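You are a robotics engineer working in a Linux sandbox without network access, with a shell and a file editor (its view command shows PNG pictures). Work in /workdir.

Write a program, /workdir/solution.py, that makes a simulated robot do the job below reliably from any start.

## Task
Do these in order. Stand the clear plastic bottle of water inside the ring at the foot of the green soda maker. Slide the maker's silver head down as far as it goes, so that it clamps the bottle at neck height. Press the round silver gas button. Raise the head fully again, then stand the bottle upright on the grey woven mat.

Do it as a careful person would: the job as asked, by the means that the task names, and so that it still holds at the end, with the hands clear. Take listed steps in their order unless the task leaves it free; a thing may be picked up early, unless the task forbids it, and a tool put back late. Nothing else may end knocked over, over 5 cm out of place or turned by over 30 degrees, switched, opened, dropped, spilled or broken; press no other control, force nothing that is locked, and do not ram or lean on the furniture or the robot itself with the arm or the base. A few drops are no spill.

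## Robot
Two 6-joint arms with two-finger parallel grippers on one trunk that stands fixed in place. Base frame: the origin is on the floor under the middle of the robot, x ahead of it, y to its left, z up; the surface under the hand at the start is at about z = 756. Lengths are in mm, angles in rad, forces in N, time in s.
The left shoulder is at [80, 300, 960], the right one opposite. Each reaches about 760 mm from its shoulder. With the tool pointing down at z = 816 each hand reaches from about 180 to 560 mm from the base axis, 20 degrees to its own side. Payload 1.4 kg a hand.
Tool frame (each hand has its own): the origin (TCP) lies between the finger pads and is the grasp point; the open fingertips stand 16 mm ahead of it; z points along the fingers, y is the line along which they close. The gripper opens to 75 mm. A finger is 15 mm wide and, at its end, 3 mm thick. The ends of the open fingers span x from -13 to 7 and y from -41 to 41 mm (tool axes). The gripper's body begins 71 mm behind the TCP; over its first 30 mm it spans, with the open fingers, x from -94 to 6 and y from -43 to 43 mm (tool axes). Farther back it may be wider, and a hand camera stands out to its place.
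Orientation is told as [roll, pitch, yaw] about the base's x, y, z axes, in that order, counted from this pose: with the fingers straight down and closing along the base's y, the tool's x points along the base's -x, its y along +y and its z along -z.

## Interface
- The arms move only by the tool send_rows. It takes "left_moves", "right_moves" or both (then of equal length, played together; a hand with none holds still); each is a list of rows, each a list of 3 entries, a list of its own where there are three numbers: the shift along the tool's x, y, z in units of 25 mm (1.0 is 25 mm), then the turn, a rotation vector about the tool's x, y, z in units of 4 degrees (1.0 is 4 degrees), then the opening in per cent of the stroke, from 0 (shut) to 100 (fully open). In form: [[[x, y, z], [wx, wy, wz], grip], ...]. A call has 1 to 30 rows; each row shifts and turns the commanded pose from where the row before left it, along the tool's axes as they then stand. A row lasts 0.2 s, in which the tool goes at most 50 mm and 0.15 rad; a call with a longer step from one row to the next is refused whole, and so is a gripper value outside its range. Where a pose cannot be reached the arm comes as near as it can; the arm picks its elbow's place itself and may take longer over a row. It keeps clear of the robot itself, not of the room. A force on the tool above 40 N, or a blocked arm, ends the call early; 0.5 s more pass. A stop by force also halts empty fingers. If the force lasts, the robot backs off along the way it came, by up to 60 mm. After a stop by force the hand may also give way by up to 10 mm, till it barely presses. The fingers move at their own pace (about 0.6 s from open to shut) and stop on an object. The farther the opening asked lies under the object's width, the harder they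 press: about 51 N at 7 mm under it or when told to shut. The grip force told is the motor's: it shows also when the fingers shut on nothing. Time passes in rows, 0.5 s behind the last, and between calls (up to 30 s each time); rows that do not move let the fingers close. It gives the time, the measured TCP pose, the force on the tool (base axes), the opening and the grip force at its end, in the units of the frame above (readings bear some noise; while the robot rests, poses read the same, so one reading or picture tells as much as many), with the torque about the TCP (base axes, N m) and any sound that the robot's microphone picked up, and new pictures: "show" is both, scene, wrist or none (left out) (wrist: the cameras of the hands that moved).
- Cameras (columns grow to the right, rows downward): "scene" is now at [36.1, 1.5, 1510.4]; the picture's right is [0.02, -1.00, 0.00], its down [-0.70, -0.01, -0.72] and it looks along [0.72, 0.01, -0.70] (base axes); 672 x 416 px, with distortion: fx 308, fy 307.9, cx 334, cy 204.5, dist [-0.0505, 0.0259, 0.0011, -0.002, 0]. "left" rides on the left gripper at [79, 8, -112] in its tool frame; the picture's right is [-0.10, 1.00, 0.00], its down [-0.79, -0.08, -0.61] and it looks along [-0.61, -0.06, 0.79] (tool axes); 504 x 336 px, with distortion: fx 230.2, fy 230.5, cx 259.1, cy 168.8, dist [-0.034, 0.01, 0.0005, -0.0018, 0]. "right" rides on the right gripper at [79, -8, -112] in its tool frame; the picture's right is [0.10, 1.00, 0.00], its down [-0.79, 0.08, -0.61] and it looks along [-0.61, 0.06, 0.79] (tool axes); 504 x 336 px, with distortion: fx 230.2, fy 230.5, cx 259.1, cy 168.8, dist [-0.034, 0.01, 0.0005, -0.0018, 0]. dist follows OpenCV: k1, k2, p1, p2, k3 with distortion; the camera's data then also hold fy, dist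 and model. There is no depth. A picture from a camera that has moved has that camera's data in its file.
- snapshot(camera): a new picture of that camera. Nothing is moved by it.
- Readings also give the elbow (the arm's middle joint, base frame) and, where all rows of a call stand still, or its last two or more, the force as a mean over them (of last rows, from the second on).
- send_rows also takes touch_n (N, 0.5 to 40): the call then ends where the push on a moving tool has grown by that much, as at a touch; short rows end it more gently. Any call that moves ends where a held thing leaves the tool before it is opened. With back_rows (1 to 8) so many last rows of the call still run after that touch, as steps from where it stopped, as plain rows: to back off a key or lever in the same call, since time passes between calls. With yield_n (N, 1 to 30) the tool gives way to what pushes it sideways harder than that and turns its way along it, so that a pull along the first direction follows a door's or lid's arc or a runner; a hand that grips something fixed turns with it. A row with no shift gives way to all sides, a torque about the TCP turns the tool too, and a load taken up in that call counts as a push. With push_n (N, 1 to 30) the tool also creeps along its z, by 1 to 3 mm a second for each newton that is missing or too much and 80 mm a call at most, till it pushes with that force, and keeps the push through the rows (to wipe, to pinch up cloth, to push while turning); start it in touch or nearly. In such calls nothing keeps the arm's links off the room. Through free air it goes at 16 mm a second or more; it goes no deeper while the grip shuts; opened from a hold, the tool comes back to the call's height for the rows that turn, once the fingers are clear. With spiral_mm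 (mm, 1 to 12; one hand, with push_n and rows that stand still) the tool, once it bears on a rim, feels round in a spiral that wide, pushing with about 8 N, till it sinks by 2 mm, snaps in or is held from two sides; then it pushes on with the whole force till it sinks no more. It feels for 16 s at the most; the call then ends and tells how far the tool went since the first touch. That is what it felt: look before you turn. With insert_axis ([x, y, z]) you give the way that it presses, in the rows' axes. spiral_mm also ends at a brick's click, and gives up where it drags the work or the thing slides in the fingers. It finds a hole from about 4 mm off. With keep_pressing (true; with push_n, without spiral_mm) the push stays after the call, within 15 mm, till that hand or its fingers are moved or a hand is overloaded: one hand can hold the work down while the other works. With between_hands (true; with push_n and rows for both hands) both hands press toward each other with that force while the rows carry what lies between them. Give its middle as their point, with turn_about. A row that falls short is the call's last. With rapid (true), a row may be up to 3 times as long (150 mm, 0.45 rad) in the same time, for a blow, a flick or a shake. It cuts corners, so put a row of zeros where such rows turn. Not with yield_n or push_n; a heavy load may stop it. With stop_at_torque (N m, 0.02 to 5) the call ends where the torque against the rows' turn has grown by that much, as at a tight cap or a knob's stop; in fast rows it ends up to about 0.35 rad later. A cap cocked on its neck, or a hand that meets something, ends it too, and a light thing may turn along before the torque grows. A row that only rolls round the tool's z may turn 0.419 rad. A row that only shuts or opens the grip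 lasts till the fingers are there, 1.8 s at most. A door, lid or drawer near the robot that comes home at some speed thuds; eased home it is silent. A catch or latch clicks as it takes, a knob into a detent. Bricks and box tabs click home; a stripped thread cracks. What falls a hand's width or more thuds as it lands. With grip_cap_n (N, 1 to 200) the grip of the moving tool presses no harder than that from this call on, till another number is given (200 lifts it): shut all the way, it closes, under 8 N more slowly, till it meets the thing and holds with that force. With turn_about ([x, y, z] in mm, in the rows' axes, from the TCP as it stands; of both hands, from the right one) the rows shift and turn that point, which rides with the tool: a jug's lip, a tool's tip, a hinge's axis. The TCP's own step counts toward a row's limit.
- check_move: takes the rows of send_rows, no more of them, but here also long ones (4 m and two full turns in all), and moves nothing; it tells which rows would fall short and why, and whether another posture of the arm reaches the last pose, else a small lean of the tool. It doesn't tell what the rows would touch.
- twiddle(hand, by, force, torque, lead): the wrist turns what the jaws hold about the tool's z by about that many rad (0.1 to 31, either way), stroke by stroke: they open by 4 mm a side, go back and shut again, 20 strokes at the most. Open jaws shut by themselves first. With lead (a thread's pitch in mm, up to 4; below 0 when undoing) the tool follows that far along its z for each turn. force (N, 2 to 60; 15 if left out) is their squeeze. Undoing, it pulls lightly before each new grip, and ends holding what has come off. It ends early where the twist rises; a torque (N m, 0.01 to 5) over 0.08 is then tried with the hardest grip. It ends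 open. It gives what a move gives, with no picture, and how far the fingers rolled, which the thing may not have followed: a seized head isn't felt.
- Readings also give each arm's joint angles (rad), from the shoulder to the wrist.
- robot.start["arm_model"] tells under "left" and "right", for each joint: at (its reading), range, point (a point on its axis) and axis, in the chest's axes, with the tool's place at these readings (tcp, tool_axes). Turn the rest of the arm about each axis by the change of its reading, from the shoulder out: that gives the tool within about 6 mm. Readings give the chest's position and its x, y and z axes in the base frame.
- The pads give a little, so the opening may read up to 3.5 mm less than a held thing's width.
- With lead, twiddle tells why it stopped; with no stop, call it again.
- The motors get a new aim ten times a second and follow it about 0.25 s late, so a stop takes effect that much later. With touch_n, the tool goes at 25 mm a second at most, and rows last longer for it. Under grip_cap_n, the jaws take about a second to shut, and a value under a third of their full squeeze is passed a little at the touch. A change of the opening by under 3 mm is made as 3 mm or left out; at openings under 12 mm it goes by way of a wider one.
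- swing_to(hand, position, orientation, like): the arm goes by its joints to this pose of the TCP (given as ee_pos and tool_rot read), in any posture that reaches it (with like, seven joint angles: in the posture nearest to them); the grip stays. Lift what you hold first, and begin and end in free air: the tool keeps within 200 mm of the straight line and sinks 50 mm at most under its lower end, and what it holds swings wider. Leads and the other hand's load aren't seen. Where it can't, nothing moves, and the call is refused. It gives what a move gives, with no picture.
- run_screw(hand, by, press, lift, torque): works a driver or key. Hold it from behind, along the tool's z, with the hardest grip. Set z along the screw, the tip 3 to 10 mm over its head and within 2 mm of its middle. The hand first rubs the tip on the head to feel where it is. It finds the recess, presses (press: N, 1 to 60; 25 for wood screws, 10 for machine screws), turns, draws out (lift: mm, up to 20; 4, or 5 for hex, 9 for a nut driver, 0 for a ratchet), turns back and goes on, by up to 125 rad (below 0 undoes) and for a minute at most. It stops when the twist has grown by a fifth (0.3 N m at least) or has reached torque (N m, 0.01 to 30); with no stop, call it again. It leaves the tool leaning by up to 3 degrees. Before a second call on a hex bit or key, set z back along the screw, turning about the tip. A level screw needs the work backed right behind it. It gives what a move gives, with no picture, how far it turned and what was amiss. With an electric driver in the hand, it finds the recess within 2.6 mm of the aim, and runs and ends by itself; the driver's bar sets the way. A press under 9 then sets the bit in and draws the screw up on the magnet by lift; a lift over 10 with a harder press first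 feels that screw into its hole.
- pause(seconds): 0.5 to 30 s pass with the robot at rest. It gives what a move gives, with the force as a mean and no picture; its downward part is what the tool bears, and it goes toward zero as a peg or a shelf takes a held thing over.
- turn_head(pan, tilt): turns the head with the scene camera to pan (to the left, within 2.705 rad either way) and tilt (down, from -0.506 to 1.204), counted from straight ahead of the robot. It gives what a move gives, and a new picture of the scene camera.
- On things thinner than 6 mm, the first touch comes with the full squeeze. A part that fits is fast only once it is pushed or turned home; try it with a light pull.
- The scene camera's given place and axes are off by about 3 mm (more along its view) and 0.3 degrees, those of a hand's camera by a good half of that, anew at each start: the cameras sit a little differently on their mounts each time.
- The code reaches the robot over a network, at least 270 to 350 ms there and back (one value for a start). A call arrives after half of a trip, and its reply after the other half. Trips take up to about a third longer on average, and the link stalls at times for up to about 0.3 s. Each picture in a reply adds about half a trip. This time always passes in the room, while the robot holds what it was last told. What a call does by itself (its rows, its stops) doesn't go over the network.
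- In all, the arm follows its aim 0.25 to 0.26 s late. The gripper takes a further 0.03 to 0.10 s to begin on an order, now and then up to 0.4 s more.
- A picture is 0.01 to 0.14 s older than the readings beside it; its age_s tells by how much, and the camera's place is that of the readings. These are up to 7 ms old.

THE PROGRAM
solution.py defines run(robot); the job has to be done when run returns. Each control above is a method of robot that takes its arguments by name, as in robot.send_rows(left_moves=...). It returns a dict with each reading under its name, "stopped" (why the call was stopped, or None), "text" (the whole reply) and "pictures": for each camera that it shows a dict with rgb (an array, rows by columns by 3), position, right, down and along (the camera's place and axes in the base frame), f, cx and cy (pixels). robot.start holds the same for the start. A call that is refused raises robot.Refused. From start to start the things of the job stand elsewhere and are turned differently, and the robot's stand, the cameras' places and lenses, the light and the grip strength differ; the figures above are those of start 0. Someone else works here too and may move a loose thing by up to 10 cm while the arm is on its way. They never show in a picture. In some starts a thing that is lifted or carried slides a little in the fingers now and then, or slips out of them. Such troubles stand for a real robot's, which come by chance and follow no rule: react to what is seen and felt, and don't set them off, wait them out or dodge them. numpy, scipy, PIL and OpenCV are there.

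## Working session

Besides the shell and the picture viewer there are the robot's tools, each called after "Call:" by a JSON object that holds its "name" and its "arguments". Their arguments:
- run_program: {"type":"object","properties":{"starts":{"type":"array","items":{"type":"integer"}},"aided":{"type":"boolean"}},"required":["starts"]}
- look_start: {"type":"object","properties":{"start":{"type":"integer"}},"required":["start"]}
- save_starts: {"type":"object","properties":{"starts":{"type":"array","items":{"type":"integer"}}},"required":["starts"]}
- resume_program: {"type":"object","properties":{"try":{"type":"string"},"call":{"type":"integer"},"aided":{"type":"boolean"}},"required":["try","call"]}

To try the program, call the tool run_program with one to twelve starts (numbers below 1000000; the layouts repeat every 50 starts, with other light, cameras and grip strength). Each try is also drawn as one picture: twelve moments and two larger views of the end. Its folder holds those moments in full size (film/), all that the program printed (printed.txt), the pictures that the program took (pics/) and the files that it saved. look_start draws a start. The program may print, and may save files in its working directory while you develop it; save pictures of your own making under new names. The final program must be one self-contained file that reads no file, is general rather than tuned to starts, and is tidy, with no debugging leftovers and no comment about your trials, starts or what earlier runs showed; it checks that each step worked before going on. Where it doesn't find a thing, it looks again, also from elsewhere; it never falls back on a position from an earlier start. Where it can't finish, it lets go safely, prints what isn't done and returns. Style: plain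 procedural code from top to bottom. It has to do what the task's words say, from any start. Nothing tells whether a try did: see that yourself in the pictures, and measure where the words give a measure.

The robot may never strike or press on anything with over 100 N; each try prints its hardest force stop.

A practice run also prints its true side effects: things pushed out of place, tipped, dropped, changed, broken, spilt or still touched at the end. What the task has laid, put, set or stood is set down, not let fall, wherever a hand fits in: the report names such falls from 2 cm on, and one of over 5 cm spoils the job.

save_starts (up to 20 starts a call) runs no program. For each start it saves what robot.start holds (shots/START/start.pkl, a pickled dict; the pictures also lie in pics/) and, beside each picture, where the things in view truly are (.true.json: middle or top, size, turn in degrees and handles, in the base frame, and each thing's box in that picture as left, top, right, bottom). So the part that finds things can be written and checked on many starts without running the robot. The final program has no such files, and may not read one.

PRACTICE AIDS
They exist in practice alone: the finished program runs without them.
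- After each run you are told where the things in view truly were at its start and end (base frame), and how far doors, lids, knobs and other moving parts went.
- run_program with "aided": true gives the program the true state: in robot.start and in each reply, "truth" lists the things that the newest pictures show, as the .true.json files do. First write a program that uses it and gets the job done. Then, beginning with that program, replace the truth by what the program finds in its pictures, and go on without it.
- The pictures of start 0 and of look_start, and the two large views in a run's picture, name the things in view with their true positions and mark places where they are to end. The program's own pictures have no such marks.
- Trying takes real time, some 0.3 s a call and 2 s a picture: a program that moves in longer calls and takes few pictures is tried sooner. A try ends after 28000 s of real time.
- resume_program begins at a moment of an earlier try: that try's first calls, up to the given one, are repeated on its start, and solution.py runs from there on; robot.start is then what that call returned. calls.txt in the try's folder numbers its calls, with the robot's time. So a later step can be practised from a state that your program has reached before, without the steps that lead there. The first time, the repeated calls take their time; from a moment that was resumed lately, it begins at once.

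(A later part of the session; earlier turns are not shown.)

```bash
cd /workdir; cat src/d_job.py
```

```text
# ---------------------------------------------------------------- keeping track of things and hands

def on_maker(maker, x, y, z):
    return maker["seat"] + turn_by(UP * maker["yaw"]) @ [x, y, z]


def from_foot(maker, point):
    """The level way from the core of the maker's foot to a point."""
    x, y, _ = (point - maker["seat"]) @ turn_by(UP * maker["yaw"])
    middle, length, width, radius = FOOT[:4]
    core = on_maker(maker, np.clip(x, middle - length + radius, middle + length - radius), np.clip(y, radius - width, width - radius), 0)
    return (point - core) * [1, 1, 0]


def standing_at(maker, point):
    """The point on the maker's foot or on the table under a point."""
    return np.r_[point[:2], SEAT if np.linalg.norm(from_foot(maker, point)) < FOOT[3] else TABLE]


def snapshot(robot, camera="scene"):
    return robot.snapshot(camera=camera)["pictures"][camera]


def look_toward(robot, point):
    return robot.turn_head(pan=float(np.arctan2(point[1], point[0])), tilt=0.95)["pictures"]["scene"]


def look_for(robot, name, find, toward=None):
    """What find returns for a picture. The head looks toward a point first, then all round."""
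    found = None if toward is None else find(look_toward(robot, toward))
    for pan, tilt in ((0, 0.9), (0.6, 0.9), (-0.6, 0.9), (0.3, 0.7), (-0.3, 0.7), (0.3, 1.1), (-0.3, 1.1)):
        if found is None:
            found = find(robot.turn_head(pan=pan, tilt=tilt)["pictures"]["scene"])
    if found is None:
        raise RuntimeError(f"{name} is nowhere in sight")
    return found


def refind_maker(picture, last):
    """The maker at its last place or elsewhere, or None. Its head's drop stands unless the picture clearly differs."""
    field = edge_field(picture)
    maker, score = fit_maker(picture, field, last, 5, (FOOT, COLUMN, BUTTON))
    maker = maker if score > 0.35 else find_maker(picture, last["drop"])
    if maker is None:
        return None
    drop = head_drop(picture, maker)
    if abs(drop - last["drop"]) > 15:
        maker["drop"] = np.clip(drop, 0, HEAD_TRAVEL)
    maker = fit_maker(picture, field, maker, 2)[0]
    note("maker", None, maker=maker, score=score, drop=drop)  #DBG
    return maker


def refind_bottle(picture, world, faint=True):
    """The standing bottle's foot at its last place or elsewhere, or None. With faint, a weak outline nearby will do."""
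    field, maker = edge_field(picture), world["maker"]
    foot, _, score = fit_bottle(picture, field, standing_at(maker, world["bottle"]), 10)
    foot = foot if score > 0.33 else find_bottle(picture)
    if foot is None and faint:
        foot = find_bottle(picture, world["bottle"])
    if foot is not None and standing_at(maker, foot)[2] != foot[2]:
        foot = fit_bottle(picture, field, standing_at(maker, foot), 12)[0]
    note("bottle", None, foot=foot, score=score)  #DBG
    return foot


def track_maker(robot, world):
    last = world["maker"]
    world["maker"] = look_for(robot, "the soda maker", lambda picture: refind_maker(picture, last), last["seat"])
    return world["maker"]


def track_bottle(robot, world):
    world["bottle"] = look_for(robot, "the bottle", lambda picture: refind_bottle(picture, world), world["maker"]["seat"])
    return world["bottle"]


def on_mat(robot, foot):
    """Whether there is weave all round the near side of a bottle that stands here."""
    picture = look_toward(robot, foot)
    around = foot + 60 * np.array([[heading(np.arctan2(foot[1], foot[0]) + a) for a in np.linspace(1.6, 4.7, 20)]])
    note("mat", None, foot=foot, woven=values_at(picture, woven(picture), around).mean())  #DBG
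    return values_at(picture, woven(picture), around).mean() > 0.9


def hand_view(arm, picture):
    """The hand's picture with its camera put where it is held to truly be."""
    axes = {name: arm["turn"] @ picture[name] for name in ("right", "down", "along")}
    return dict(picture, **axes, position=true_pose(arm)[0] + arm["turn"] @ (picture["position"] - read_pose(arm)[0]))


def fit_hand(arm, picture, field, maker, foot, reach, angle, samples):
    """The arm with the correction under which its picture best shows these things, and the fit's score."""
    view = hand_view(arm, picture)
    outlines = [] if maker is None else [maker_outline(view["position"], maker, step=5)]
    outlines += [] if foot is None else [bottle_outline(view["position"], foot, step=2)]
    shift, rotation, score = fit_outline(view, field, np.vstack(outlines), true_pose(arm)[0], [reach] * 3 + [angle] * 3, samples)
    return dict(arm, shift=arm["shift"] - shift @ rotation, turn=rotation.T @ arm["turn"]), score


def sight(arm, picture, maker, foot=None):
    """Correct the hand's true place from how its camera sees the maker and the standing bottle.
    A first sighting searches widely. The bottle has the last word on the shift. Tells whether it worked."""
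    trial = arm
    for blur, *search in [(2.0, 18, 0.07, 60000)] * (not arm["sighted"]) + [(1.0, 7, 0.03, 15000), (0.8, 2.5, 0.01, 3000)]:
        trial, score = fit_hand(trial, picture, edge_field(picture, blur, 9), maker, foot, *search)
    bottle_score = 0  #DBG
    arm["sighted"] = score > 0.24
    if foot is not None:
        trial, bottle_score = fit_hand(trial, picture, edge_field(picture, 1.3, 5), None, foot, 3, 0, 2000)
        arm["sighted"] = score > 0.19 and bottle_score > 0.21
    if np.linalg.norm(trial["shift"]) > 45 or np.linalg.norm(turn_between(np.eye(3), trial["turn"])) > 12 * DEG:
        arm["sighted"] = False
    note("sight", trial, score=score, bscore=bottle_score, maker=maker, foot=foot)  #DBG
    if arm["sighted"]:
        arm.update(shift=trial["shift"], turn=trial["turn"])
    return arm["sighted"]


def home_in(arm, position, rotation, within, maker, foot=None):
    """Go to a pose and sight the hand there, again while that changes its place by much."""
    for _ in range(3):
        move(arm, position, rotation, step=20)
        before = arm["shift"]
        if sight(arm, snapshot(arm["robot"], arm["hand"]), maker, foot) and np.linalg.norm(arm["shift"] - before) < within:
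            return
    raise RuntimeError("the hand's camera can't confirm where the hand is")


def crowding(maker, point, azimuth):
    """Zero where a level hand at the point is well clear of the maker's head and column."""
    x, y, _ = ((point - np.outer(np.arange(0, 300, 30), heading(azimuth)) - maker["seat"]) @ turn_by(UP * maker["yaw"])).T
    return max(0, 125 - np.hypot(x - np.clip(x, 0, COLUMN[0]), y).min()) / 10


def hiding(maker, point, azimuth):
    """Zero where a level hand at the point leaves what it holds in sight of the head camera."""
    return max(0, 45 - abs(azimuth - np.arctan2(point[1], point[0])) / DEG) / 3


def best_approach(arm, maker, point, dip, back, load=0.0, shove=0.0, roll=0.0, slant=45, leeway=25, lower=0, avoid=None):
    """The cost, azimuth and dip of the easiest way to a point from a stand-off behind it.
    The hand best comes in slantwise from its own side of the maker. avoid gives a further cost."""
    options = []
    for off in np.arange(-leeway, leeway + 1, 5):
        azimuth = maker["yaw"] + arm["side"] * (slant + off) * DEG
        for extra in sorted(range(-lower, 21, 2), key=abs):
            rotation = aim(azimuth, dip + extra * DEG, roll * arm["side"])
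            reach = strain(arm, point, rotation, load, shove) + strain(arm, point - back * heading(azimuth), rotation)
            cost = abs(off) / 25 + abs(extra) / 5 + reach + (avoid(maker, point, azimuth) if avoid else 0)
            options.append((cost, azimuth, dip + extra * DEG))
            if cost - reach > min(options)[0] or reach < 0.01:
                break
    return min(options)


def best_arm(arms, plan):
    """The arm whose plan, a cost first, is cheapest, and the rest of that plan. One at work is preferred."""
    (cost, *rest), arm = min(((plan(arm), arm) for arm in arms), key=lambda both: both[0][0] + 2 * both[1]["parked"])
    note("plan", arm, cost=cost, rest=[np.round(r / DEG) if np.ndim(r) == 0 else r.round() for r in rest])  #DBG
    if cost > 20:
        raise RuntimeError("out of both arms' reach")
    return arm, *rest


def face_maker(arms, arm, maker):
    """Give a hand its first sighting, well clear of the maker's head."""
    if not arm["sighted"]:
        point = on_maker(maker, 0, 0, HEAD[5] + 15 - maker["drop"])
        _, azimuth, dip = best_approach(arm, maker, point, 10 * DEG, 130)
        position, rotation = point - 130 * heading(azimuth), aim(azimuth, dip)
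        travel(arms, arm, position, rotation)
        home_in(arm, position, rotation, 20, maker)


# ---------------------------------------------------------------- handling the bottle

def holds_bottle(arm):
    return arm["hold"] is not None and 36 < arm["reply"][arm["hand"] + "_width"] < 50


def held_bottle(arm):
    """The held bottle's foot and axis, from the hand's place and how it sits in the fingers."""
    position, rotation = true_pose(arm)
    return position + rotation @ arm["hold"]["foot"], rotation @ aim(0, arm["hold"]["dip"])[2]


def holding_pose(arm, foot, azimuth, under_head=False):
    """The hand's pose that puts the held bottle's foot at a point. Under the maker's head
    the neck leans back toward the hand, so that the fingers stay clear."""
    lean = max(0, LEAN + arm["hold"]["dip"] / 2) * under_head
    rotation = aim(azimuth, arm["hold"]["dip"] - lean)
    return foot + UP * BOTTLE[0][1] * np.sin(lean) - rotation @ arm["hold"]["foot"], rotation


def bear(arm, foot, azimuth, under_head=False, step=10, within=3):
    """Bring the held bottle's foot to a point. A lift that friction holds back is cut short, and is tried harder."""
    for extra in (0, 0.6, 1.2):
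        with contextlib.suppress(RuntimeError):
            move(arm, *holding_pose(arm, foot, azimuth, under_head), BOTTLE_WEIGHT + extra, step)
            return settle(arm, within + 5 * extra)
        if not holds_bottle(arm):
            raise RuntimeError("the bottle has left the fingers")
    raise RuntimeError("the arm is blocked")


def plan_taking(arm, maker, foot):
    needs = dict(back=110, leeway=35) if foot[2] == SEAT else dict(back=70, leeway=45, avoid=crowding)
    return best_approach(arm, maker, foot + UP * NECK, -4 * DEG, load=BOTTLE_WEIGHT, **needs)


def plan_entering(arm, maker, dip):
    return best_approach(arm, maker, maker["seat"] + UP * (NECK + HOVER), dip / 2 - LEAN, 0, BOTTLE_WEIGHT, leeway=35, avoid=hiding)[:2]


def take_bottle(robot, arms, arm, world):
    """Close the fingers on the neck of the standing bottle and lift it a little. Returns the hand's azimuth."""
    maker, foot = world["maker"], world["bottle"]
    face_maker(arms, arm, maker)
    in_maker = foot[2] == SEAT
    _, azimuth, dip = plan_taking(arm, maker, foot)
    rotation = aim(azimuth, dip)
    neck = foot + UP * NECK - GRIP_AHEAD * heading(azimuth)
    stand_off = neck - (110 if in_maker else 70) * heading(azimuth)
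    travel(arms, arm, stand_off, rotation)
    set_grip(arm, 100)
    for position, within, seen in ((stand_off, 14, None if in_maker else foot), (neck - 22 * heading(azimuth), 8, foot)):
        now = refind_bottle(snapshot(robot), world, faint=False)
        if now is not None and np.linalg.norm(now - foot) > 10:
            raise RuntimeError("the bottle has been moved")
        home_in(arm, position, rotation, within, maker, seen)
    move(arm, neck, rotation, step=8)
    settle(arm, 2.5)
    position, rotation = true_pose(arm)
    arm["hold"] = dict(foot=(foot - position) @ rotation * [1, 0, 1], dip=-np.arcsin(rotation[2, 2]))
    set_grip(arm, 0)
    note("taken", arm, shot=True)  #DBG
    if not holds_bottle(arm):
        raise RuntimeError("the fingers missed the bottle's neck")
    bear(arm, foot + UP * HOVER, azimuth, in_maker, 5)
    check_hold(arm, snapshot(robot, arm["hand"]))
    return azimuth


def check_hold(arm, picture):
    """See in the hand's picture that the bottle is still in the fingers, and note how far it has slid."""
    view, (foot, axis) = hand_view(arm, picture), held_bottle(arm)
    outline = bottle_outline(view["position"], foot, axis, step=3)
    shift, rotation, score = fit_outline(view, edge_field(picture, 0.8, 9), outline, foot + NECK * axis, [2, 2, 5, 0.03, 0.03, 0])
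    note("hold", arm, slid=shift, turned=turn_between(np.eye(3), rotation) / DEG, score=score, shot=True)  #DBG
    if not holds_bottle(arm):
        raise RuntimeError("the bottle has left the fingers")
    if score > 0.2 and shift[2] < -4:
        arm["hold"]["foot"] = arm["hold"]["foot"] + shift[2] * axis @ true_pose(arm)[1]


def route(maker, start, start_azimuth, goal, azimuth):
    """The bottle's foot and the hand's azimuth along a way low over the table, round the front of the maker's foot."""
    ends = ((maker["seat"] - [start, goal]) @ turn_by(UP * maker["yaw"])) @ [1, 1j, 0]
    first, last = np.c_[abs(ends), np.angle(ends), [start_azimuth, azimuth]]
    count = int(max(np.hypot(*(last - first)[:2] * [1, abs(ends).mean()]) / 14, abs(azimuth - start_azimuth) / 0.06)) + 2
    way = []
    for distance, bearing, azimuth in np.linspace(first, last, count + 1)[1:]:
        foot = np.r_[(maker["seat"] - distance * heading(maker["yaw"] + bearing))[:2], TABLE + HOVER]
        away = from_foot(maker, foot)
        way.append((foot + away * max(0, FOOT_BERTH / (np.linalg.norm(away) + 1e-6) - 1), azimuth))
    return way


def gates(maker, foot, azimuth):
    """Where a route to or from this place may end, each with a cost.
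    The ring's gates lie beside the maker's foot, the best one right behind the hand."""
    if foot[2] != SEAT:
        return [(0, foot)]
    return [(abs(off) / 40, foot - 140 * heading(azimuth + off * DEG))
            for off in (0, -40, 40, -80, 80) if np.cos(azimuth + off * DEG - maker["yaw"]) > np.cos(112 * DEG)]


def plan_route(arm, maker, start, start_azimuth, goal, azimuth):
    """The cost of the easiest route between two places, and its first and last gate."""
    best = np.inf, start, goal
    for (leaving, first), (entering, last) in itertools.product(gates(maker, start, start_azimuth), gates(maker, goal, azimuth)):
        if leaving + entering < best[0]:
            way = route(maker, first, start_azimuth, last, azimuth)
            cost = leaving + entering + max(strain(arm, point + UP * NECK, aim(a, 6 * DEG), BOTTLE_WEIGHT) for point, a in way) / 2
            best = min(best, (cost, first, last), key=lambda option: option[0])
    return best


def plan_carrying(arm, maker, foot, cost, azimuth, goal):
    """The cost of taking the bottle and carrying it to a goal, given the cost and azimuth there."""
    taking, start_azimuth, _ = plan_taking(arm, maker, foot)
    return [taking + cost + plan_route(arm, maker, foot, start_azimuth, goal, azimuth)[0]]


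def carry(arm, maker, goal, azimuth):
    position, rotation = wanted_pose(arm)
    way = route(maker, position + rotation @ arm["hold"]["foot"], azimuth_of(rotation), goal, azimuth)
    follow(arm, [holding_pose(arm, *point) for point in way], trim=np.zeros(6))


def lift_out(arm, maker, gate, azimuth):
    """Take the held bottle off the maker's foot and down to the table's level at a gate."""
    bear(arm, maker["seat"] + (gate - maker["seat"]) / 3 + UP * HOVER, azimuth, True)
    bear(arm, gate + UP * HOVER, azimuth, within=10)
    bear(arm, np.r_[gate[:2], TABLE + HOVER], azimuth, within=10)


def touch_down(arm, spot, azimuth, under_head=False):
    """Lower the held bottle onto a spot and hand its weight over. The robot may stop the arm at the touch."""
    pose = holding_pose(arm, spot, azimuth, under_head)
    with contextlib.suppress(RuntimeError):
        move(arm, *pose, step=5)
    if not holds_bottle(arm):
        raise RuntimeError("the bottle has left the fingers")
    move(arm, *pose, load=0.0)


def let_go(arm, distance):
    """Slacken the arm, open the fingers and draw back. Opening can shift the robot's command, so it is set anew."""
    resting = joints_for(arm, *read_pose(arm))
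    play((arm, [resting] * 2))
    start_from(arm, resting)
    set_grip(arm, 100)
    arm["hold"] = None
    back_off(arm, distance)
    swing(arm, arm["want"])


def ring_error(robot, arm, world, z=None):
    """Where the head camera sees the held bottle's foot: from the ring's middle, and from where it was held to be."""
    picture, (foot, axis) = snapshot(robot), held_bottle(arm)
    field = edge_field(picture)
    maker, score = fit_maker(picture, field, world["maker"], 3)
    seen, seen_axis, bottle_score = fit_bottle(picture, field, np.r_[foot[:2], z or foot[2]], 8, 0.02, axis, 195)
    note("ring", arm, maker=maker, score=score, seen=seen, axis=seen_axis, held=(foot, axis), bscore=bottle_score)  #DBG
    if score < 0.25 or bottle_score < 0.25:
        raise RuntimeError("the bottle or the ring is not where it should be")
    world["maker"] = maker
    return (seen - maker["seat"]) * [1, 1, 0], (seen - foot) * [1, 1, 0]


def hover_over(robot, arm, world, offset, azimuth, within):
    """Bring the bottle's foot over a point near the ring's middle, by what the head camera sees."""
    for _ in range(4):
        bear(arm, world["maker"]["seat"] + offset + UP * HOVER, azimuth, np.linalg.norm(offset) < 70, within=min(within, 3))
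        error, surprise = ring_error(robot, arm, world)
        arm["hold"]["foot"] = arm["hold"]["foot"] + surprise @ true_pose(arm)[1]
        if np.linalg.norm(error - offset) < within:
            return


def recover(arm, world):
    """After trouble: set down the bottle if it is still held, and draw the hand back and up."""
    if arm["parked"] or "maker" not in world:
        return
    maker, rotation = world["maker"], wanted_pose(arm)[1]
    azimuth = azimuth_of(rotation)
    if arm["hold"] is not None:
        world["bottle"] = held_bottle(arm)[0]
        if holds_bottle(arm):
            if np.linalg.norm(from_foot(maker, world["bottle"])) < FOOT_BERTH - 15:
                bear(arm, np.r_[world["bottle"][:2], SEAT + HOVER], azimuth, True, 5)
                lift_out(arm, maker, plan_route(arm, maker, maker["seat"], azimuth, maker["seat"], azimuth)[1], azimuth)
            world["bottle"] = standing_at(maker, held_bottle(arm)[0])
            touch_down(arm, world["bottle"], azimuth)
        let_go(arm, 40)
    withdraw(arm, 80 if crowding(maker, wanted_pose(arm)[0], azimuth) else 0)
    arm.update(shift=np.zeros(3), turn=np.eye(3), sighted=False)


# ---------------------------------------------------------------- the job's steps

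def survey(robot, arms, world):
    for arm in arms:
        park(arm)
    world["maker"] = look_for(robot, "the soda maker", lambda picture: find_maker(picture, 0))
    world["bottle"] = look_for(robot, "the bottle", find_bottle, world["maker"]["seat"])


def bottle_into_ring(robot, arms, world):
    maker, foot = track_maker(robot, world), track_bottle(robot, world)
    arm = best_arm(arms, lambda arm: plan_carrying(arm, maker, foot, *plan_entering(arm, maker, 0), maker["seat"]))[0]
    azimuth = take_bottle(robot, arms, arm, world)

    if world["bottle"][2] != SEAT:
        maker = track_maker(robot, world)
        taken, azimuth = azimuth, plan_entering(arm, maker, arm["hold"]["dip"])[1]
        gate = plan_route(arm, maker, foot, taken, maker["seat"], azimuth)[2]
        note("gate", arm, gate=gate, azimuth=azimuth / DEG)  #DBG
        carry(arm, maker, gate, azimuth)
        bear(arm, gate + UP * HOVER, azimuth, within=10)
        check_hold(arm, snapshot(robot, arm["hand"]))
        hover_over(robot, arm, world, gate - maker["seat"], azimuth, 10)
    offset = np.zeros(3)
    for _ in range(3):
        hover_over(robot, arm, world, offset, azimuth, 2)
        touch_down(arm, world["maker"]["seat"] + offset, azimuth, True)
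        error = ring_error(robot, arm, world, SEAT)[0]
        if np.linalg.norm(error) < 4.5:
            break
        offset = np.clip(offset - 0.6 * error, -6, 6)
        hanging = held_bottle(arm)[0][2] - SEAT - 5
        if hanging > 3:
            arm["hold"]["foot"] = arm["hold"]["foot"] - UP * hanging @ true_pose(arm)[1]
    let_go(arm, 110)

    maker, picture = track_maker(robot, world), snapshot(robot)
    foot, axis, score = fit_bottle(picture, edge_field(picture), maker["seat"], 6, 0.04)
    note("seated", arm, foot=foot, axis=axis, score=score, maker=maker)  #DBG
    world["bottle"] = foot
    if score < 0.25 or np.linalg.norm(foot - maker["seat"]) > 12 or axis[2] < np.cos(2.2 * DEG):
        raise RuntimeError("the bottle doesn't stand within the ring")
    sight(arm, snapshot(robot, arm["hand"]), maker)


def lower_head(robot, arms, world):
    maker = track_maker(robot, world)
    if maker["drop"] == HEAD_TRAVEL:
        return
    top = on_maker(maker, 10, 0, HEAD[5] - maker["drop"] + TIP_BELOW_TCP)
    arm, azimuth, dip = best_arm(arms, lambda arm: best_approach(arm, maker, top, 12 * DEG, 60, shove=-23, slant=60))
    face_maker(arms, arm, maker)
    above = np.r_[top[:2], SEAT + HEAD[5] + 40]
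    travel(arms, arm, above, aim(azimuth, dip))
    set_grip(arm, 0)
    arm["clicked"] = False
    move(arm, top, aim(azimuth, dip), step=10)
    if push(arm, -1, HEAD_TRAVEL - maker["drop"], 12):
        world["maker"] = dict(maker, drop=HEAD_TRAVEL)
    move(arm, above, aim(azimuth, dip))
    back_off(arm, 110)
    if track_maker(robot, world)["drop"] < HEAD_TRAVEL:
        raise RuntimeError("the head is not all the way down")


def plan_press(arm, maker):
    button = on_maker(maker, BUTTON[0] - 15, 0, BUTTON[5] + TIP_BELOW_TCP + 15)
    return best_approach(arm, maker, button, 12 * DEG, 90, leeway=45, lower=10)


def press_button(robot, arms, world):
    maker = track_maker(robot, world)
    arm, azimuth, dip = best_arm(arms, lambda arm: plan_press(arm, maker))
    rotation = aim(azimuth, dip)
    button = on_maker(maker, BUTTON[0], 0, BUTTON[5] + TIP_BELOW_TCP) - 16 * heading(azimuth)
    stand_off = button + UP * 20 - 90 * heading(azimuth)
    face_maker(arms, arm, maker)
    travel(arms, arm, stand_off, rotation)
    set_grip(arm, 0)
    move(arm, stand_off, rotation)
    move(arm, button + UP * 20, rotation, step=15)
    settle(arm, 3)
    arm["clicked"] = False
    with contextlib.suppress(RuntimeError):
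        move(arm, button, step=6)
        move(arm, button, load=-6)
    note("pressed", arm, clicked=arm["clicked"], stop=arm["reply"]["stopped"])  #DBG
    push(arm, -1, 25, 15)
    move(arm, button + UP * 25, rotation, load=0.0, step=12)
    back_off(arm, 200 if np.cos(azimuth - maker["yaw"]) < 0.9 else 120)
    if not arm["clicked"]:
        raise RuntimeError("the gas button didn't click")


def steady_maker(arms, arm, maker):
    """Lay shut fingertips on the maker's foot, behind the ring or else before it. Tells whether they reach there."""
    for x, slant in ((49, 55), (-41, 35)):
        tip = on_maker(maker, x, -41 * arm["side"], 3)
        cost, azimuth, dip = best_approach(arm, maker, tip, 35 * DEG, 70, shove=-18, roll=np.pi / 2, slant=slant, leeway=15, lower=10)
        note("plan", arm, cost=cost, rest=[azimuth / DEG, dip / DEG])  #DBG
        if cost < 8:
            break
    else:
        return False
    rotation = aim(azimuth, dip, arm["side"] * np.pi / 2)
    position = tip - 16 * rotation[:, 2]
    lookout = np.r_[(position - 125 * heading(azimuth))[:2], SEAT + NECK], aim(azimuth, 18 * DEG, arm["side"] * np.pi / 2)
    face_maker(arms, arm, maker)
    travel(arms, arm, *lookout)
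    set_grip(arm, 0)
    home_in(arm, *lookout, 14, maker)
    move(arm, position + UP * 40 - 80 * heading(azimuth), rotation)
    move(arm, position + UP * 20, rotation, step=12)
    settle(arm, 3)
    move(arm, position, rotation, step=6)
    return True


def plan_fork(arm, maker):
    point = on_maker(maker, 33, -26 * arm["side"], (HEAD[4] + HEAD[5]) / 2 - maker["drop"])
    return *best_approach(arm, maker, point, -5 * DEG, 110, shove=30, roll=np.pi / 2, slant=55, leeway=10), point


def raise_head(robot, arms, world):
    """One hand's open jaws, one above the other, fork the head's side next to the bottle's neck.
    The other hand holds the maker down, which would tip otherwise."""
    maker = track_maker(robot, world)
    if maker["drop"] == 0:
        return
    arm, azimuth, dip, fork = best_arm(arms, lambda arm: plan_fork(arm, maker))
    rotation = aim(azimuth, dip, arm["side"] * np.pi / 2)
    face_maker(arms, arm, maker)
    helpers = [other for other in arms if other is not arm and steady_maker(arms, other, maker)]
    travel([arm] if helpers else arms, arm, fork - 110 * heading(azimuth), rotation)
    set_grip(arm, 100)
    home_in(arm, fork - 110 * heading(azimuth), rotation, 14, maker)
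    home_in(arm, fork - 65 * heading(azimuth), rotation, 8, maker)
    move(arm, fork, rotation, step=10)
    settle(arm, 3)
    note("forked", arm, shot=True)  #DBG
    arm["clicked"] = False
    move(arm, fork + UP * 15, step=6)
    if push(arm, 1, maker["drop"], 18, helpers):
        world["maker"] = dict(maker, drop=0)
    risen = maker["drop"] if arm["clicked"] else min(true_pose(arm)[0][2] - 15 - fork[2], maker["drop"])
    move(arm, fork + UP * (risen + 3), rotation)
    back_off(arm, 120)
    for helper in helpers:
        move(helper, wanted_pose(helper)[0] + UP * 55, step=12)
        withdraw(helper, 110)
    if track_maker(robot, world)["drop"] > 0:
        raise RuntimeError("the head is not all the way up")


def plan_setting(arm, maker, mat):
    """The cost, azimuth and place of the best spot for this arm: near the mat's middle, and clear of the trunk."""
    spots, depths = mat
    best = np.inf, 0.0, spots[0]
    for spot, depth in zip(spots[::37], depths[::37]):
        neck = spot + UP * (NECK + HOVER)
        radial = np.arctan2(*(spot - arm["shoulder"])[1::-1])
        off_middle = max(0, 120 - depth) / 12 + np.linalg.norm(spot - spots.mean(0)) / 40
        if spot[0] > 245 and off_middle < best[0]:
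            for azimuth in radial + arm["side"] * np.array([0, 15, 30]) * DEG:
                cost = off_middle + crowding(maker, neck, azimuth) + strain(arm, neck, aim(azimuth, -4 * DEG), BOTTLE_WEIGHT)
                if cost < best[0]:
                    best = cost, azimuth, spot
    return best


def bottle_onto_mat(robot, arms, world):
    mat = look_for(robot, "the mat", find_mat)
    mat = look_for(robot, "the mat", find_mat, mat[0].mean(0))
    maker, foot = track_maker(robot, world), track_bottle(robot, world)
    if foot[2] == TABLE and on_mat(robot, foot):
        return
    arm = best_arm(arms, lambda arm: plan_carrying(arm, maker, foot, *plan_setting(arm, maker, mat)))[0]
    _, azimuth, spot = plan_setting(arm, maker, mat)
    taken = take_bottle(robot, arms, arm, world)
    if foot[2] == SEAT:
        lift_out(arm, maker, plan_route(arm, maker, foot, taken, spot, azimuth)[1], taken)
    check_hold(arm, snapshot(robot, arm["hand"]))
    note("spot", arm, spot=spot, azimuth=azimuth / DEG)  #DBG
    carry(arm, maker, spot, azimuth)
    check_hold(arm, snapshot(robot, arm["hand"]))
    bear(arm, spot + UP * (HOVER - 3), azimuth)
    touch_down(arm, spot, azimuth)
    note("down", arm, shot=True)  #DBG
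    let_go(arm, 60)
    world["bottle"] = spot
    withdraw(arm, 30)
    if not on_mat(robot, track_bottle(robot, world)):
        raise RuntimeError("the bottle doesn't stand on the mat")


def run(robot):
    arms = [new_arm(robot, "right", 1), new_arm(robot, "left", -1)]
    world = {}
    steps = [(survey, "find the soda maker and the bottle"),
             (bottle_into_ring, "stand the bottle in the ring"),
             (lower_head, "slide the head down"),
             (press_button, "press the gas button"),
             (raise_head, "raise the head"),
             (bottle_onto_mat, "stand the bottle on the mat")]
    for number, (step, name) in enumerate(steps):
        for _ in range(5):
            try:
                note("step", None, name=name)  #DBG
                step(robot, arms, world)
                break
            except (RuntimeError, robot.Refused) as trouble:
                print(f"Trouble, trying to {name}: {trouble}")
                note("trouble", None, text=str(trouble))  #DBG
                for arm in arms:
                    try:
                        recover(arm, world)
                    except (RuntimeError, robot.Refused) as trouble:
                        print(f"Trouble, drawing the {arm['hand']} hand back: {trouble}")
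        else:
            print("Not done:", "; ".join(name for _, name in steps[number:]))
            return
    print("Done: the water is fizzed and the bottle stands on the mat.")
```

```bash
cd /workdir; cat src/b_see.py; cat build.py; cat dev/z29.py; cat dev/mock.py
```

```text
# ---------------------------------------------------------------- pictures

def turn_by(vector):
    return Rotation.from_rotvec(vector).as_matrix()


def heading(azimuth):
    return np.array([np.cos(azimuth), np.sin(azimuth), 0.0])


def project(picture, points):
    d = points - picture["position"]
    depth = np.maximum(d @ picture["along"], 1e-3)
    x = np.clip(d @ picture["right"] / depth, -2, 2)
    y = np.clip(d @ picture["down"] / depth, -2, 2)
    k1, k2, p1, p2, k3 = picture["dist"]
    r = x * x + y * y
    s = 1 + r * (k1 + r * (k2 + r * k3))
    u = picture["cx"] + picture["f"] * (x * s + 2 * p1 * x * y + p2 * (r + 2 * x * x))
    v = picture["cy"] + picture["fy"] * (y * s + 2 * p2 * x * y + p1 * (r + 2 * y * y))
    return np.stack([u, v], -1).astype(np.float32)


def values_at(picture, image, points):
    """The image's values at a two-dimensional array of points, zero outside the picture."""
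    return cv2.remap(image.astype(np.float32), project(picture, points), None, cv2.INTER_LINEAR)


def level_grid(z, step):
    """Points that cover the robot's reach at one height."""
    x, y = np.meshgrid(np.arange(100, 900, step), np.arange(-700, 800, step))
    return np.dstack([x, y, np.full(x.shape, z)]).astype(float)


def colours(picture):
    return gaussian_filter(picture["rgb"].astype(np.float32), (0.7, 0.7, 0)).transpose(2, 0, 1)


def saturation(picture):
    rgb = colours(picture)
    return (rgb.max(0) - rgb.min(0)) / (rgb.max(0) + 10)


def edge_field(picture, blur=0.8, glints=1):
    """Edge directions as doubled-angle vectors, near length one however faint the edge is.
    Highlights narrower than glints pixels are left out."""
    red, green, blue = picture["rgb"].astype(np.float32).transpose(2, 0, 1)
    grey = cv2.morphologyEx(gaussian_filter((red + green + blue) / 3, 0.4), cv2.MORPH_OPEN, np.ones((1, glints)))
    field = 0
    for layers in ([grey], [red - green, (red + green) / 2 - blue]):
        slopes = [gaussian_filter(a, blur, (0, 1)) + 1j * gaussian_filter(a, blur, (1, 0)) for a in layers]
        energy = sum(np.abs(s) ** 2 for s in slopes).astype(np.float32)
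        field = field + sum(s * s for s in slopes) / (cv2.dilate(energy, np.ones((3, 3))) + 3 * np.median(energy) + 1e-6)
    return np.dstack([field.real, field.imag]).astype(np.float32) / 2


def fit_outline(picture, field, outline, pivot, spread, samples=4000, kept=120):
    """Shift an outline (rows of point and tangent) and turn it about the pivot till it lies on edges.
    spread holds the likely size of the shift and turn. Returns shift, rotation and score."""
    pixels = project(picture, outline[:, :3])
    outline = outline[((pixels > 0) & (pixels < field.shape[1::-1])).all(1)]
    if len(outline) < 20:
        return np.zeros(3), np.eye(3), 0.0
    along = project(picture, outline[:, :3] + outline[:, 3:]) - project(picture, outline[:, :3])
    doubled = 2 * np.arctan2(along[:, 0], -along[:, 1])
    normals = np.c_[np.cos(doubled), np.sin(doubled)].ravel() / len(outline)

    def scores(tries):
        moves = tries * spread
        points = (outline[:, :3] - pivot) @ turn_by(-moves[:, 3:]) + pivot + moves[:, None, :3]
        return values_at(picture, field, points).reshape(len(tries), -1) @ normals - 0.003 * (tries ** 2).sum(1)

    tries = RNG.normal(size=(samples, 6)) * np.greater(spread, 0)
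    score = np.concatenate([scores(part) for part in np.array_split(tries, samples // 2000 + 1)])
    best = np.argsort(-score)[:kept]
    tries, score = tries[best], score[best]
    for generation in range(60):
        apart = tries[RNG.integers(kept, size=kept)] - tries[RNG.integers(kept, size=kept)]
        if generation < 30:
            step = 0.1 * (RNG.normal(size=tries.shape) * np.greater(spread, 0) + apart)
        else:
            step = tries[np.argsort(-score)[RNG.integers(kept // 10, size=kept)]] - tries + 0.6 * apart
        fresh = tries + step * RNG.random((kept, 1)) ** 0.5
        fresh_score = scores(fresh)
        better = fresh_score > score
        tries[better], score[better] = fresh[better], fresh_score[better]
    move = tries[score.argmax()] * spread
    return move[:3], turn_by(move[3:]), score.max()


# ---------------------------------------------------------------- outlines

def placed(outline, origin, rotation):
    return np.c_[outline[:, :3] @ rotation.T + origin, outline[:, 3:] @ rotation.T]


def block_rim(block, step):
    """Evenly spaced points round a block, with their tangents."""
    middle, length, width, radius = block[:4]
    a = np.linspace(0, 2 * np.pi, 81) + 0.01
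    x = middle + np.sign(np.cos(a)) * (length - radius) + radius * np.cos(a)
    y = np.sign(np.sin(a)) * (width - radius) + radius * np.sin(a)
    way = np.r_[0, np.cumsum(np.hypot(np.diff(x), np.diff(y)))]
    at = np.arange(0, way[-1], step)
    rim, ahead = (np.c_[np.interp(s, way, x), np.interp(s, way, y)] for s in (at, at + 1))
    return rim, ahead - rim


def inside_block(block, points):
    middle, length, width, radius, bottom, top = block
    corner = np.abs(points[..., :2] - [middle, 0]) - [length - radius, width - radius]
    within = np.linalg.norm(np.maximum(corner, 0), axis=-1) < radius - 1
    return within & (points[..., 2] > bottom + 1) & (points[..., 2] < top - 1)


def maker_outline(eye, maker, parts=(FOOT, COLUMN, HEAD, BUTTON), step=7):
    """The edges of these parts of the maker that can be seen from the eye."""
    rotation = turn_by(UP * maker["yaw"])
    eye = (eye - maker["seat"]) @ rotation
    blocks = {block: block for block in (FOOT, COLUMN, BUTTON)}
    blocks[HEAD] = HEAD[:4] + (HEAD[4] - maker["drop"], HEAD[5] - maker["drop"])
    rows = []
    for part in parts:
        middle, bottom, top = blocks[part][0], *blocks[part][4:]
        rim, tangents = block_rim(part, step)
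        for z in (top,) if part in (COLUMN, BUTTON) else (top, bottom):
            rows += [[*point, z, *tangent, 0] for point, tangent in zip(rim, tangents)]
        rim = block_rim(part, 1)[0]
        bearing = np.angle((rim - eye[:2]) @ [1, 1j] / complex(middle - eye[0], -eye[1]))
        for side in (rim[bearing.argmin()], rim[bearing.argmax()]):
            rows += [[*side, z, 0, 0, 1] for z in np.arange(bottom + step / 2, top, step)]
    rows = np.array(rows)
    to_eye = eye - rows[:, :3]
    to_eye /= np.linalg.norm(to_eye, axis=1, keepdims=True)
    rays = rows[:, None, :3] + to_eye[:, None] * np.geomspace(3, 450, 60)[:, None]
    hidden = np.any([inside_block(block, rays).any(1) for block in blocks.values()], 0)
    return placed(rows[~hidden], maker["seat"], rotation)


def bottle_outline(eye, foot, axis=UP, up_to=225, step=4):
    """The bottle's outline as seen from the eye, as far as a height on it."""
    rotation = turn_by(np.cross(UP, axis))
    eye = (eye - foot) @ rotation
    facing, distance = np.arctan2(eye[1], eye[0]), np.hypot(eye[0], eye[1])
    rows = []
    for (z0, r0), (z1, r1) in zip(BOTTLE, BOTTLE[1:]):
        slope = (r1 - r0) / (z1 - z0)
        grazing = (r0 + slope * (eye[2] - z0)) / distance
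        for side in (-1, 1) if abs(grazing) < 1 else ():
            out = heading(facing + side * np.arccos(grazing))
            rows += [[*(out * (r0 + slope * (z - z0)) + UP * z), *(out * slope + UP)]
                     for z in np.arange(z0 + step / 2, z1, step)]
    for (z, radius), span in ((BOTTLE[0], 1.5), (BOTTLE[-1], np.pi)):
        rows += [[*(heading(a) * radius + UP * z), *heading(a + np.pi / 2)]
                 for a in facing + np.linspace(-span, span, int(2.5 * span * radius / step))]
    rows = np.array(rows)
    return placed(rows[rows[:, 2] <= up_to], foot, rotation)


# ---------------------------------------------------------------- finding things with the head camera

def fit_maker(picture, field, maker, reach, parts=(FOOT, COLUMN, HEAD, BUTTON)):
    """The maker's place within about reach of a guess, and the fit's score."""
    outline = maker_outline(picture["position"], maker, parts)
    shift, rotation, score = fit_outline(picture, field, outline, maker["seat"], [reach, reach, 0, 0, 0, reach / 100])
    return dict(maker, seat=maker["seat"] + shift, yaw=maker["yaw"] + np.arctan2(rotation[1, 0], rotation[0, 0])), score


def find_maker(picture, drop):
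    """Start from the near end of each large green patch. None if no patch fits."""
    red, green, blue = colours(picture)
    grid = level_grid(TABLE + 10, 4)
    mask = values_at(picture, (green - np.maximum(red, 0.9 * blue)) / (green + red + 20), grid) > 0.04
    count, labels, stats, _ = cv2.connectedComponentsWithStats(cv2.morphologyEx(mask.astype(np.uint8), cv2.MORPH_OPEN, np.ones((3, 3))))
    field, fits = edge_field(picture), []
    for label in [k for k in range(1, count) if stats[k, cv2.CC_STAT_AREA] > 400]:
        away = grid[labels == label] - picture["position"]
        distance = np.hypot(away[:, 0], away[:, 1])
        front = away[distance < distance.min() + 25].mean(0)
        bearing = np.arctan2(front[1], front[0])
        seat = np.r_[(picture["position"] + front + 50 * heading(bearing))[:2], SEAT]
        for yaw in bearing + np.array([-25, 0, 25]) * DEG:
            fits.append(fit_maker(picture, field, dict(seat=seat, yaw=yaw, drop=drop), 15))
    if not fits:
        return None
    maker, score = fit_maker(picture, field, max(fits, key=lambda fit: fit[1])[0], 4)
    print("maker score", score)  #DBG
    return maker if score > 0.25 else None


def head_drop(picture, maker):
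    """How far the maker's head stands below its highest place."""
    field, fits = edge_field(picture), []
    maker = fit_maker(picture, field, maker, 2, (FOOT, COLUMN, BUTTON))[0]
    for drop in np.linspace(0, HEAD_TRAVEL, 4):
        outline = maker_outline(picture["position"], dict(maker, drop=drop), (HEAD,), 3)
        shift, _, score = fit_outline(picture, field, outline, maker["seat"], [0, 0, 10, 0, 0, 0], 500, 30)
        fits.append((score, drop - shift[2]))
    return max(fits)[1]


def fit_bottle(picture, field, foot, reach, lean=0.0, axis=UP, up_to=225):
    """The bottle's foot and axis near a guess, and the fit's score. The foot's height is taken as known."""
    outline = bottle_outline(picture["position"], foot, axis, up_to)
    shift, rotation, score = fit_outline(picture, field, outline, foot, [reach, reach, 0, lean, lean, 0], 3000, 60)
    return foot + shift, rotation @ axis, score


def on_table(picture, grid):
    """Which points of a level grid lie within the red tablecloth."""
    red, green, blue = colours(picture)
    cloth = values_at(picture, (red > 1.4 * green + 10) & (blue > 0.9 * green), grid) > 0.5
    cloth = cv2.morphologyEx(cloth.astype(np.uint8), cv2.MORPH_OPEN, np.ones((5, 5)))
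    if cloth.any():
        cloth = cv2.fillConvexPoly(cloth, cv2.convexHull(cv2.findNonZero(cloth)), 1)
    return cloth > 0


def weave(picture, blur):
    """How much fine texture the picture shows."""
    grey = picture["rgb"].astype(np.float32).mean(2)
    return gaussian_filter(np.abs(gaussian_filter(grey, 0.7) - gaussian_filter(grey, 2)) / (grey + 20), blur)


def veil(picture, feet):
    """How far colour and weave are washed out within a bottle's shape at each of these places."""
    vivid = np.minimum(np.maximum(saturation(picture) / 0.45, weave(picture, 1.3) / 0.03), 1)
    away = (feet - picture["position"]) * [1, 1, 0]
    away /= np.linalg.norm(away, axis=2, keepdims=True)
    across = np.cross(UP, away)
    inside = [feet + UP * z + across * w for z in (0, 50, 100, 150) for w in (-25, 0, 25)]
    outside = [feet + UP * z + across * w for z in (0, 50, 100, 150) for w in (-54, 54)] + [feet - away * 58] * 3
    inside, outside = (np.mean([values_at(picture, vivid, points) for points in side], 0) for side in (inside, outside))
    return outside - inside


def find_bottle(picture, near=None):
    """Where the bottle stands on the table: a washed-out shape with its outline. None if nowhere.
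    Against the weave the outline is faint, which will do near a place where the bottle is expected."""
    grid = level_grid(TABLE, 6)
    in_view = np.ones(picture["rgb"].shape[:2])
    likely = on_table(picture, grid) & (values_at(picture, in_view, grid + UP * NECK) > 0.5)
    if near is not None:
        likely &= np.linalg.norm((grid - near)[..., :2], axis=2) < 160
    washed = veil(picture, grid) * likely
    peaks = (washed == cv2.dilate(washed, np.ones((9, 9)))) & (washed > 0.1)
    field, fits = edge_field(picture), []
    for guess in grid[peaks][np.argsort(-washed[peaks])[:8]]:
        foot, _, score = fit_bottle(picture, field, guess, 12)
        fits.append((score + 0.4 * veil(picture, foot[None, None]).item(), score, foot))
    print("bottle scores", [(round(float(f[0]), 2), round(float(f[1]), 2)) for f in sorted(fits, key=lambda f: -f[0])[:3]])  #DBG
    merit, score, foot = max(fits, key=lambda fit: fit[0], default=(0, 0, None))
    return foot if score > 0.33 or (near is not None and merit > 0.33) else None


def woven(picture):
    """Where the picture shows grey weave."""
    return (saturation(picture) < 0.25) & (weave(picture, 2.5) > 0.012)


def find_mat(picture):
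    """Points on the woven patch within the tablecloth, and how far each lies from its edge. None if there is none."""
    grid = level_grid(TABLE + 3, 4)
    mask = (values_at(picture, woven(picture), grid) > 0.5) & on_table(picture, grid)
    mask = cv2.morphologyEx(mask.astype(np.uint8), cv2.MORPH_CLOSE, np.ones((3, 3)))
    depth = 4 * cv2.distanceTransform(np.pad(mask, 1), cv2.DIST_L2, 5)[1:-1, 1:-1]
    if depth.max() < 65:
        return None
    labels = cv2.connectedComponents((depth > 55).astype(np.uint8))[1]
    inner = labels == labels.flat[depth.argmax()]
    return grid[inner], depth[inner]
import sys,re
src=''.join(open(f'/workdir/src/{n}.py').read() for n in ('a_head','b_see','c_arm','d_job'))
src=re.sub(r'(?m)^ *print\(.*#DBG\n','',src)
if 'final' in sys.argv: out=re.sub(r'(?m)^.*#DBG\n','',src)
else: out=src+open('/workdir/src/z_dbg.py').read()
open('/workdir/solution.py','w').write(out)
open('/workdir/dev/sol.py','w').write(re.sub(r'(?m)^.*#DBG\n','',src))
print(len(out.split('\n')),'lines')
import mock,sol,sys,numpy as np
from sol import *
np.set_printoptions(precision=0,suppress=True,linewidth=220)
s0=mock.R.send_rows
def sr(s,show,**k):
    return None
p0=sol.follow
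def follow(arm,poses,load=None,trim=None):
    fr=sys._getframe(1); names=[]
    while fr and len(names)<3: names.append(fr.f_code.co_name); fr=fr.f_back
    r=arm['robot']; old=dict(r.S); r.S={}
    p0(arm,poses,load,trim)
    S={k[1]:v for k,v in r.S.items()}
    for k,v in r.S.items(): old[k]=min(old.get(k,1e9),v)
    r.S=old; p,R=wanted_pose(arm)
    print(r.step[:9],arm['hand'][0],'<'.join(names),p,'az%.0f dip%.0f'%(azimuth_of(R)/DEG,-np.arcsin(R[2,2])/DEG),arm['want']*100,{k:round(v) for k,v in S.items() if k in('head','q','-miss','-dip')},'cam',p+R@HAND_CAMERA,file=sys.stderr)
sol.follow=follow
src=open('mock.py').read()
mock.R.send_rows.__code__
mock.go(int(sys.argv[1]))
import sol,pickle,sys,io,contextlib,numpy as np,cv2
from sol import *
from tab import truth
np.set_printoptions(precision=0,suppress=True,linewidth=220)
def handpts(width):
    P=[]
    for y in (-width/2-3,width/2+3):
        for z in np.linspace(16,-71,10):
            top=-13-(16-z)*.93
            P+=[[x,y,z] for x in np.linspace(top,7,4)]
    P+=[[x,y,z] for x in (-94,-45,6) for y in (-43,0,43) for z in (-71,-101,-150)]
    P+=[[x,y,z] for x in (55,100) for y in (-30,0,30) for z in (-90,-135)]
    return np.array(P,float)
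def dist_block(b,p):
    m,l,w,r,lo,hi=b; c=np.abs(p[:,:2]-[m,0])-[l-r,w-r]; d=np.linalg.norm(np.maximum(c,0),axis=1)+np.minimum(c.max(1),0)-r
    dz=np.maximum(lo-p[:,2],p[:,2]-hi); return np.hypot(np.maximum(d,0),np.maximum(dz,0))+np.minimum(np.maximum(d,dz),0)
class R:
    class Refused(Exception): pass
    def __init__(s,n,move=(0,0)):
        T=truth(n); s.start=pickle.load(open(f'../shots/{n}/start.pkl','rb')); se=T['soda maker bottle seat']
        s.m=dict(seat=np.r_[se['top'][:2],SEAT],yaw=(se['yaw']+90)*DEG,drop=0); s.foot=np.r_[np.array(T['soda bottle']['centre'][:2])+move,TABLE]
        C=np.ascontiguousarray(np.array(T['woven table mat']['corners'],np.float32)[:,:2]); G=level_grid(TABLE+3,4); s.C=C
        mask=cv2.fillConvexPoly(np.zeros(G.shape[:2],np.uint8),np.round((C-[100,-700])/4).astype(np.int32),1); dep=4*cv2.distanceTransform(np.pad(mask,1),cv2.DIST_L2,5)[1:-1,1:-1]
        s.mat=G[dep>55],dep[dep>55]; s.arms={}; s.t=0; s.calls=0; s.pics=0; s.step=''; s.S={}; s.extra=0
    def low(s,k,v): s.S[s.step,k]=min(s.S.get((s.step,k),1e9),v)
    def reply(s,h,text='',q=None):
        a=s.arms[h]; q=a['want'] if q is None else q
        p,Rm=pose_at(a,np.clip(q,LOWEST,HIGHEST)); p=p+UP*s.extra; s.extra=0
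        import warnings; warnings.simplefilter('ignore')
        return {h+'_ee_pos':p,h+'_tool_rot':Rotation.from_matrix(Rm@FINGERS_DOWN).as_euler('xyz'),h+'_width':75 if a['grip'] else 43 if a['hold'] else 0,'stopped':None,'text':text}
    def check(s,a,q):
        p,Rm=pose_at(a,q); P=handpts(75 if a['grip'] else 43 if a['hold'] else 0)@Rm.T+p; L=(P-s.m['seat'])@turn_by(UP*s.m['yaw']); d=s.m['drop']
        s.low('col',dist_block(COLUMN,L).min()); s.low('head',dist_block(HEAD[:4]+(HEAD[4]-d,HEAD[5]-d),L).min())
        if a['hold'] is None:
            z=P[:,2]-s.foot[2]; r=np.interp(z,[0,150,199,225],[40,40,22,22]); dd=np.linalg.norm(P[:,:2]-s.foot[:2],axis=1)-r
            s.low('bot',np.hypot(np.maximum(dd,0),np.maximum(z-225,0)).min())
        s.low('q',np.minimum(q-LOWEST,HIGHEST-q).min()*100)
    def send_rows(s,show,**k):
        (name,rows),*more=k.items(); h=name[:-6]; a=s.arms[h]; s.calls+=1; s.t+=.2*len(rows)+.9; text=''
        fr=sys._getframe(1); caller=fr.f_back.f_code.co_name; path=fr.f_locals['path']
        if caller=='push':
            text='heard: click'
            if s.step=='lower_head': s.m['drop']=58; s.extra=-58
            if s.step=='raise_head': s.m['drop']=0; s.extra=58
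        elif caller in('park','travel'):
            for u,v in zip(path,path[1:]):
                for q in np.linspace(u,v,12): s.check(a,q)
            a['want']=path[-1]
        elif caller=='follow':
            l=fr.f_back.f_locals
            if not(fr.f_back.f_back.f_back.f_code.co_name=='push'):
              for (p,Rm),ld in zip(l['poses'],l['loads']):
                s.check(a,joints_to_reach(a,p,Rm)); 
            for q in path: s.low('told',np.minimum(q-LOWEST,HIGHEST-q).min()*100)
            s.low('-miss',-np.linalg.norm(wanted_pose(a)[0]-l['poses'][-1][0])); s.low('-dip',-l['dip']/DEG)
            s.low('-lag',-np.linalg.norm(pose_at(a,a['sent'])[0]-pose_at(a,a['want'])[0]))
        r=s.reply(h,text)
        if more: r.update(s.reply(more[0][0][:-6],text))
        if caller=='push':
            for aa,pp in fr.f_locals['parts']:
                for q in aa['want']+np.outer([33*fr.f_back.f_locals['direction'] if aa is a else -19],per_newton(aa,aa['want'])): s.low('ptold',np.minimum(q-LOWEST,HIGHEST-q).min()*100)
        if a['hold']: s.foot=held_bottle(dict(a,reply=r))[0]
        return r
    def swing_to(s,hand,position,orientation):
        s.calls+=1; s.t+=1.5; return s.reply(hand,q=sys._getframe(1).f_locals['joints'])
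    def snapshot(s,camera): s.calls+=1; s.pics+=1; s.t+=1.5; return {'pictures':{camera:s.start['pictures'][camera]}}
    def turn_head(s,pan,tilt): return s.snapshot('scene')
def go(n,move=(0,0)):
    r=R(n,move); keep=dict(vars(sol)); plans=[]
    def na(robot,h,side): a=keep['new_arm'](robot,h,side); r.arms[h]=a; return a
    def fb(p,f,foot,reach,lean=0,axis=UP,up=0): return np.r_[r.foot[:2],foot[2]],axis,.5
    def wrap(name):
        def f(*a): r.step=name; return keep[name](*a)
        setattr(sol,name,f)
    for name in('survey','bottle_into_ring','lower_head','press_button','raise_head','bottle_onto_mat'): wrap(name)
    def ba(arms,plan):
        o=keep['best_arm'](arms,plan); c=plan(o[0]); plans.append(o[0]['hand'][0].upper()+'%.1f'%c[0]+''.join('/%.0f'%(v/DEG) for v in c[1:3])); return o
    def sm(*a): o=keep['steady_maker'](*a); plans.append('H%d/%.0f/%.0f'%(o,azimuth_of(wanted_pose(a[1])[1])/DEG,-np.arcsin(wanted_pose(a[1])[1][2,2])/DEG)); return o
    vars(sol).update(steady_maker=sm,new_arm=na,best_arm=ba,find_maker=lambda p,d:dict(r.m),find_bottle=lambda p,near=None:r.foot.copy(),head_drop=lambda p,m:r.m['drop'],edge_field=lambda *a:None,
      fit_maker=lambda *a:(dict(r.m),.5),fit_bottle=fb,fit_hand=lambda arm,*a:(dict(arm),.5),fit_outline=lambda *a:(np.zeros(3),np.eye(3),.5),find_mat=lambda p:r.mat,woven=lambda p:None,values_at=lambda *a:np.ones(3))
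    o=io.StringIO()
    try:
        with contextlib.redirect_stdout(o): sol.run(r)
    finally: vars(sol).update(keep)
    lim={'col':17,'head':6,'bot':8,'q':5,'told':1,'ptold':0,'-miss':-4,'-dip':-1,'-lag':-70}
    bad=[f'{st[:5]}:{k}={v:.0f}' for (st,k),v in r.S.items() if v<lim[k] and (st,k) not in(('lower_head','head'),('raise_head','head'),('press_button','col'))]
    print(n,r.m['seat'][:2],f'{r.calls}c {r.pics}p {r.t:.0f}s',*plans,'in%.0f'%cv2.pointPolygonTest(r.C,tuple(map(float,r.foot[:2])),True),*bad,o.getvalue().replace('Done: the water is fizzed and the bottle stands on the mat.\n','')[:200])
if __name__=='__main__':
    for n in (map(int,sys.argv[1:]) if len(sys.argv)>1 else range(50)): go(n)
```

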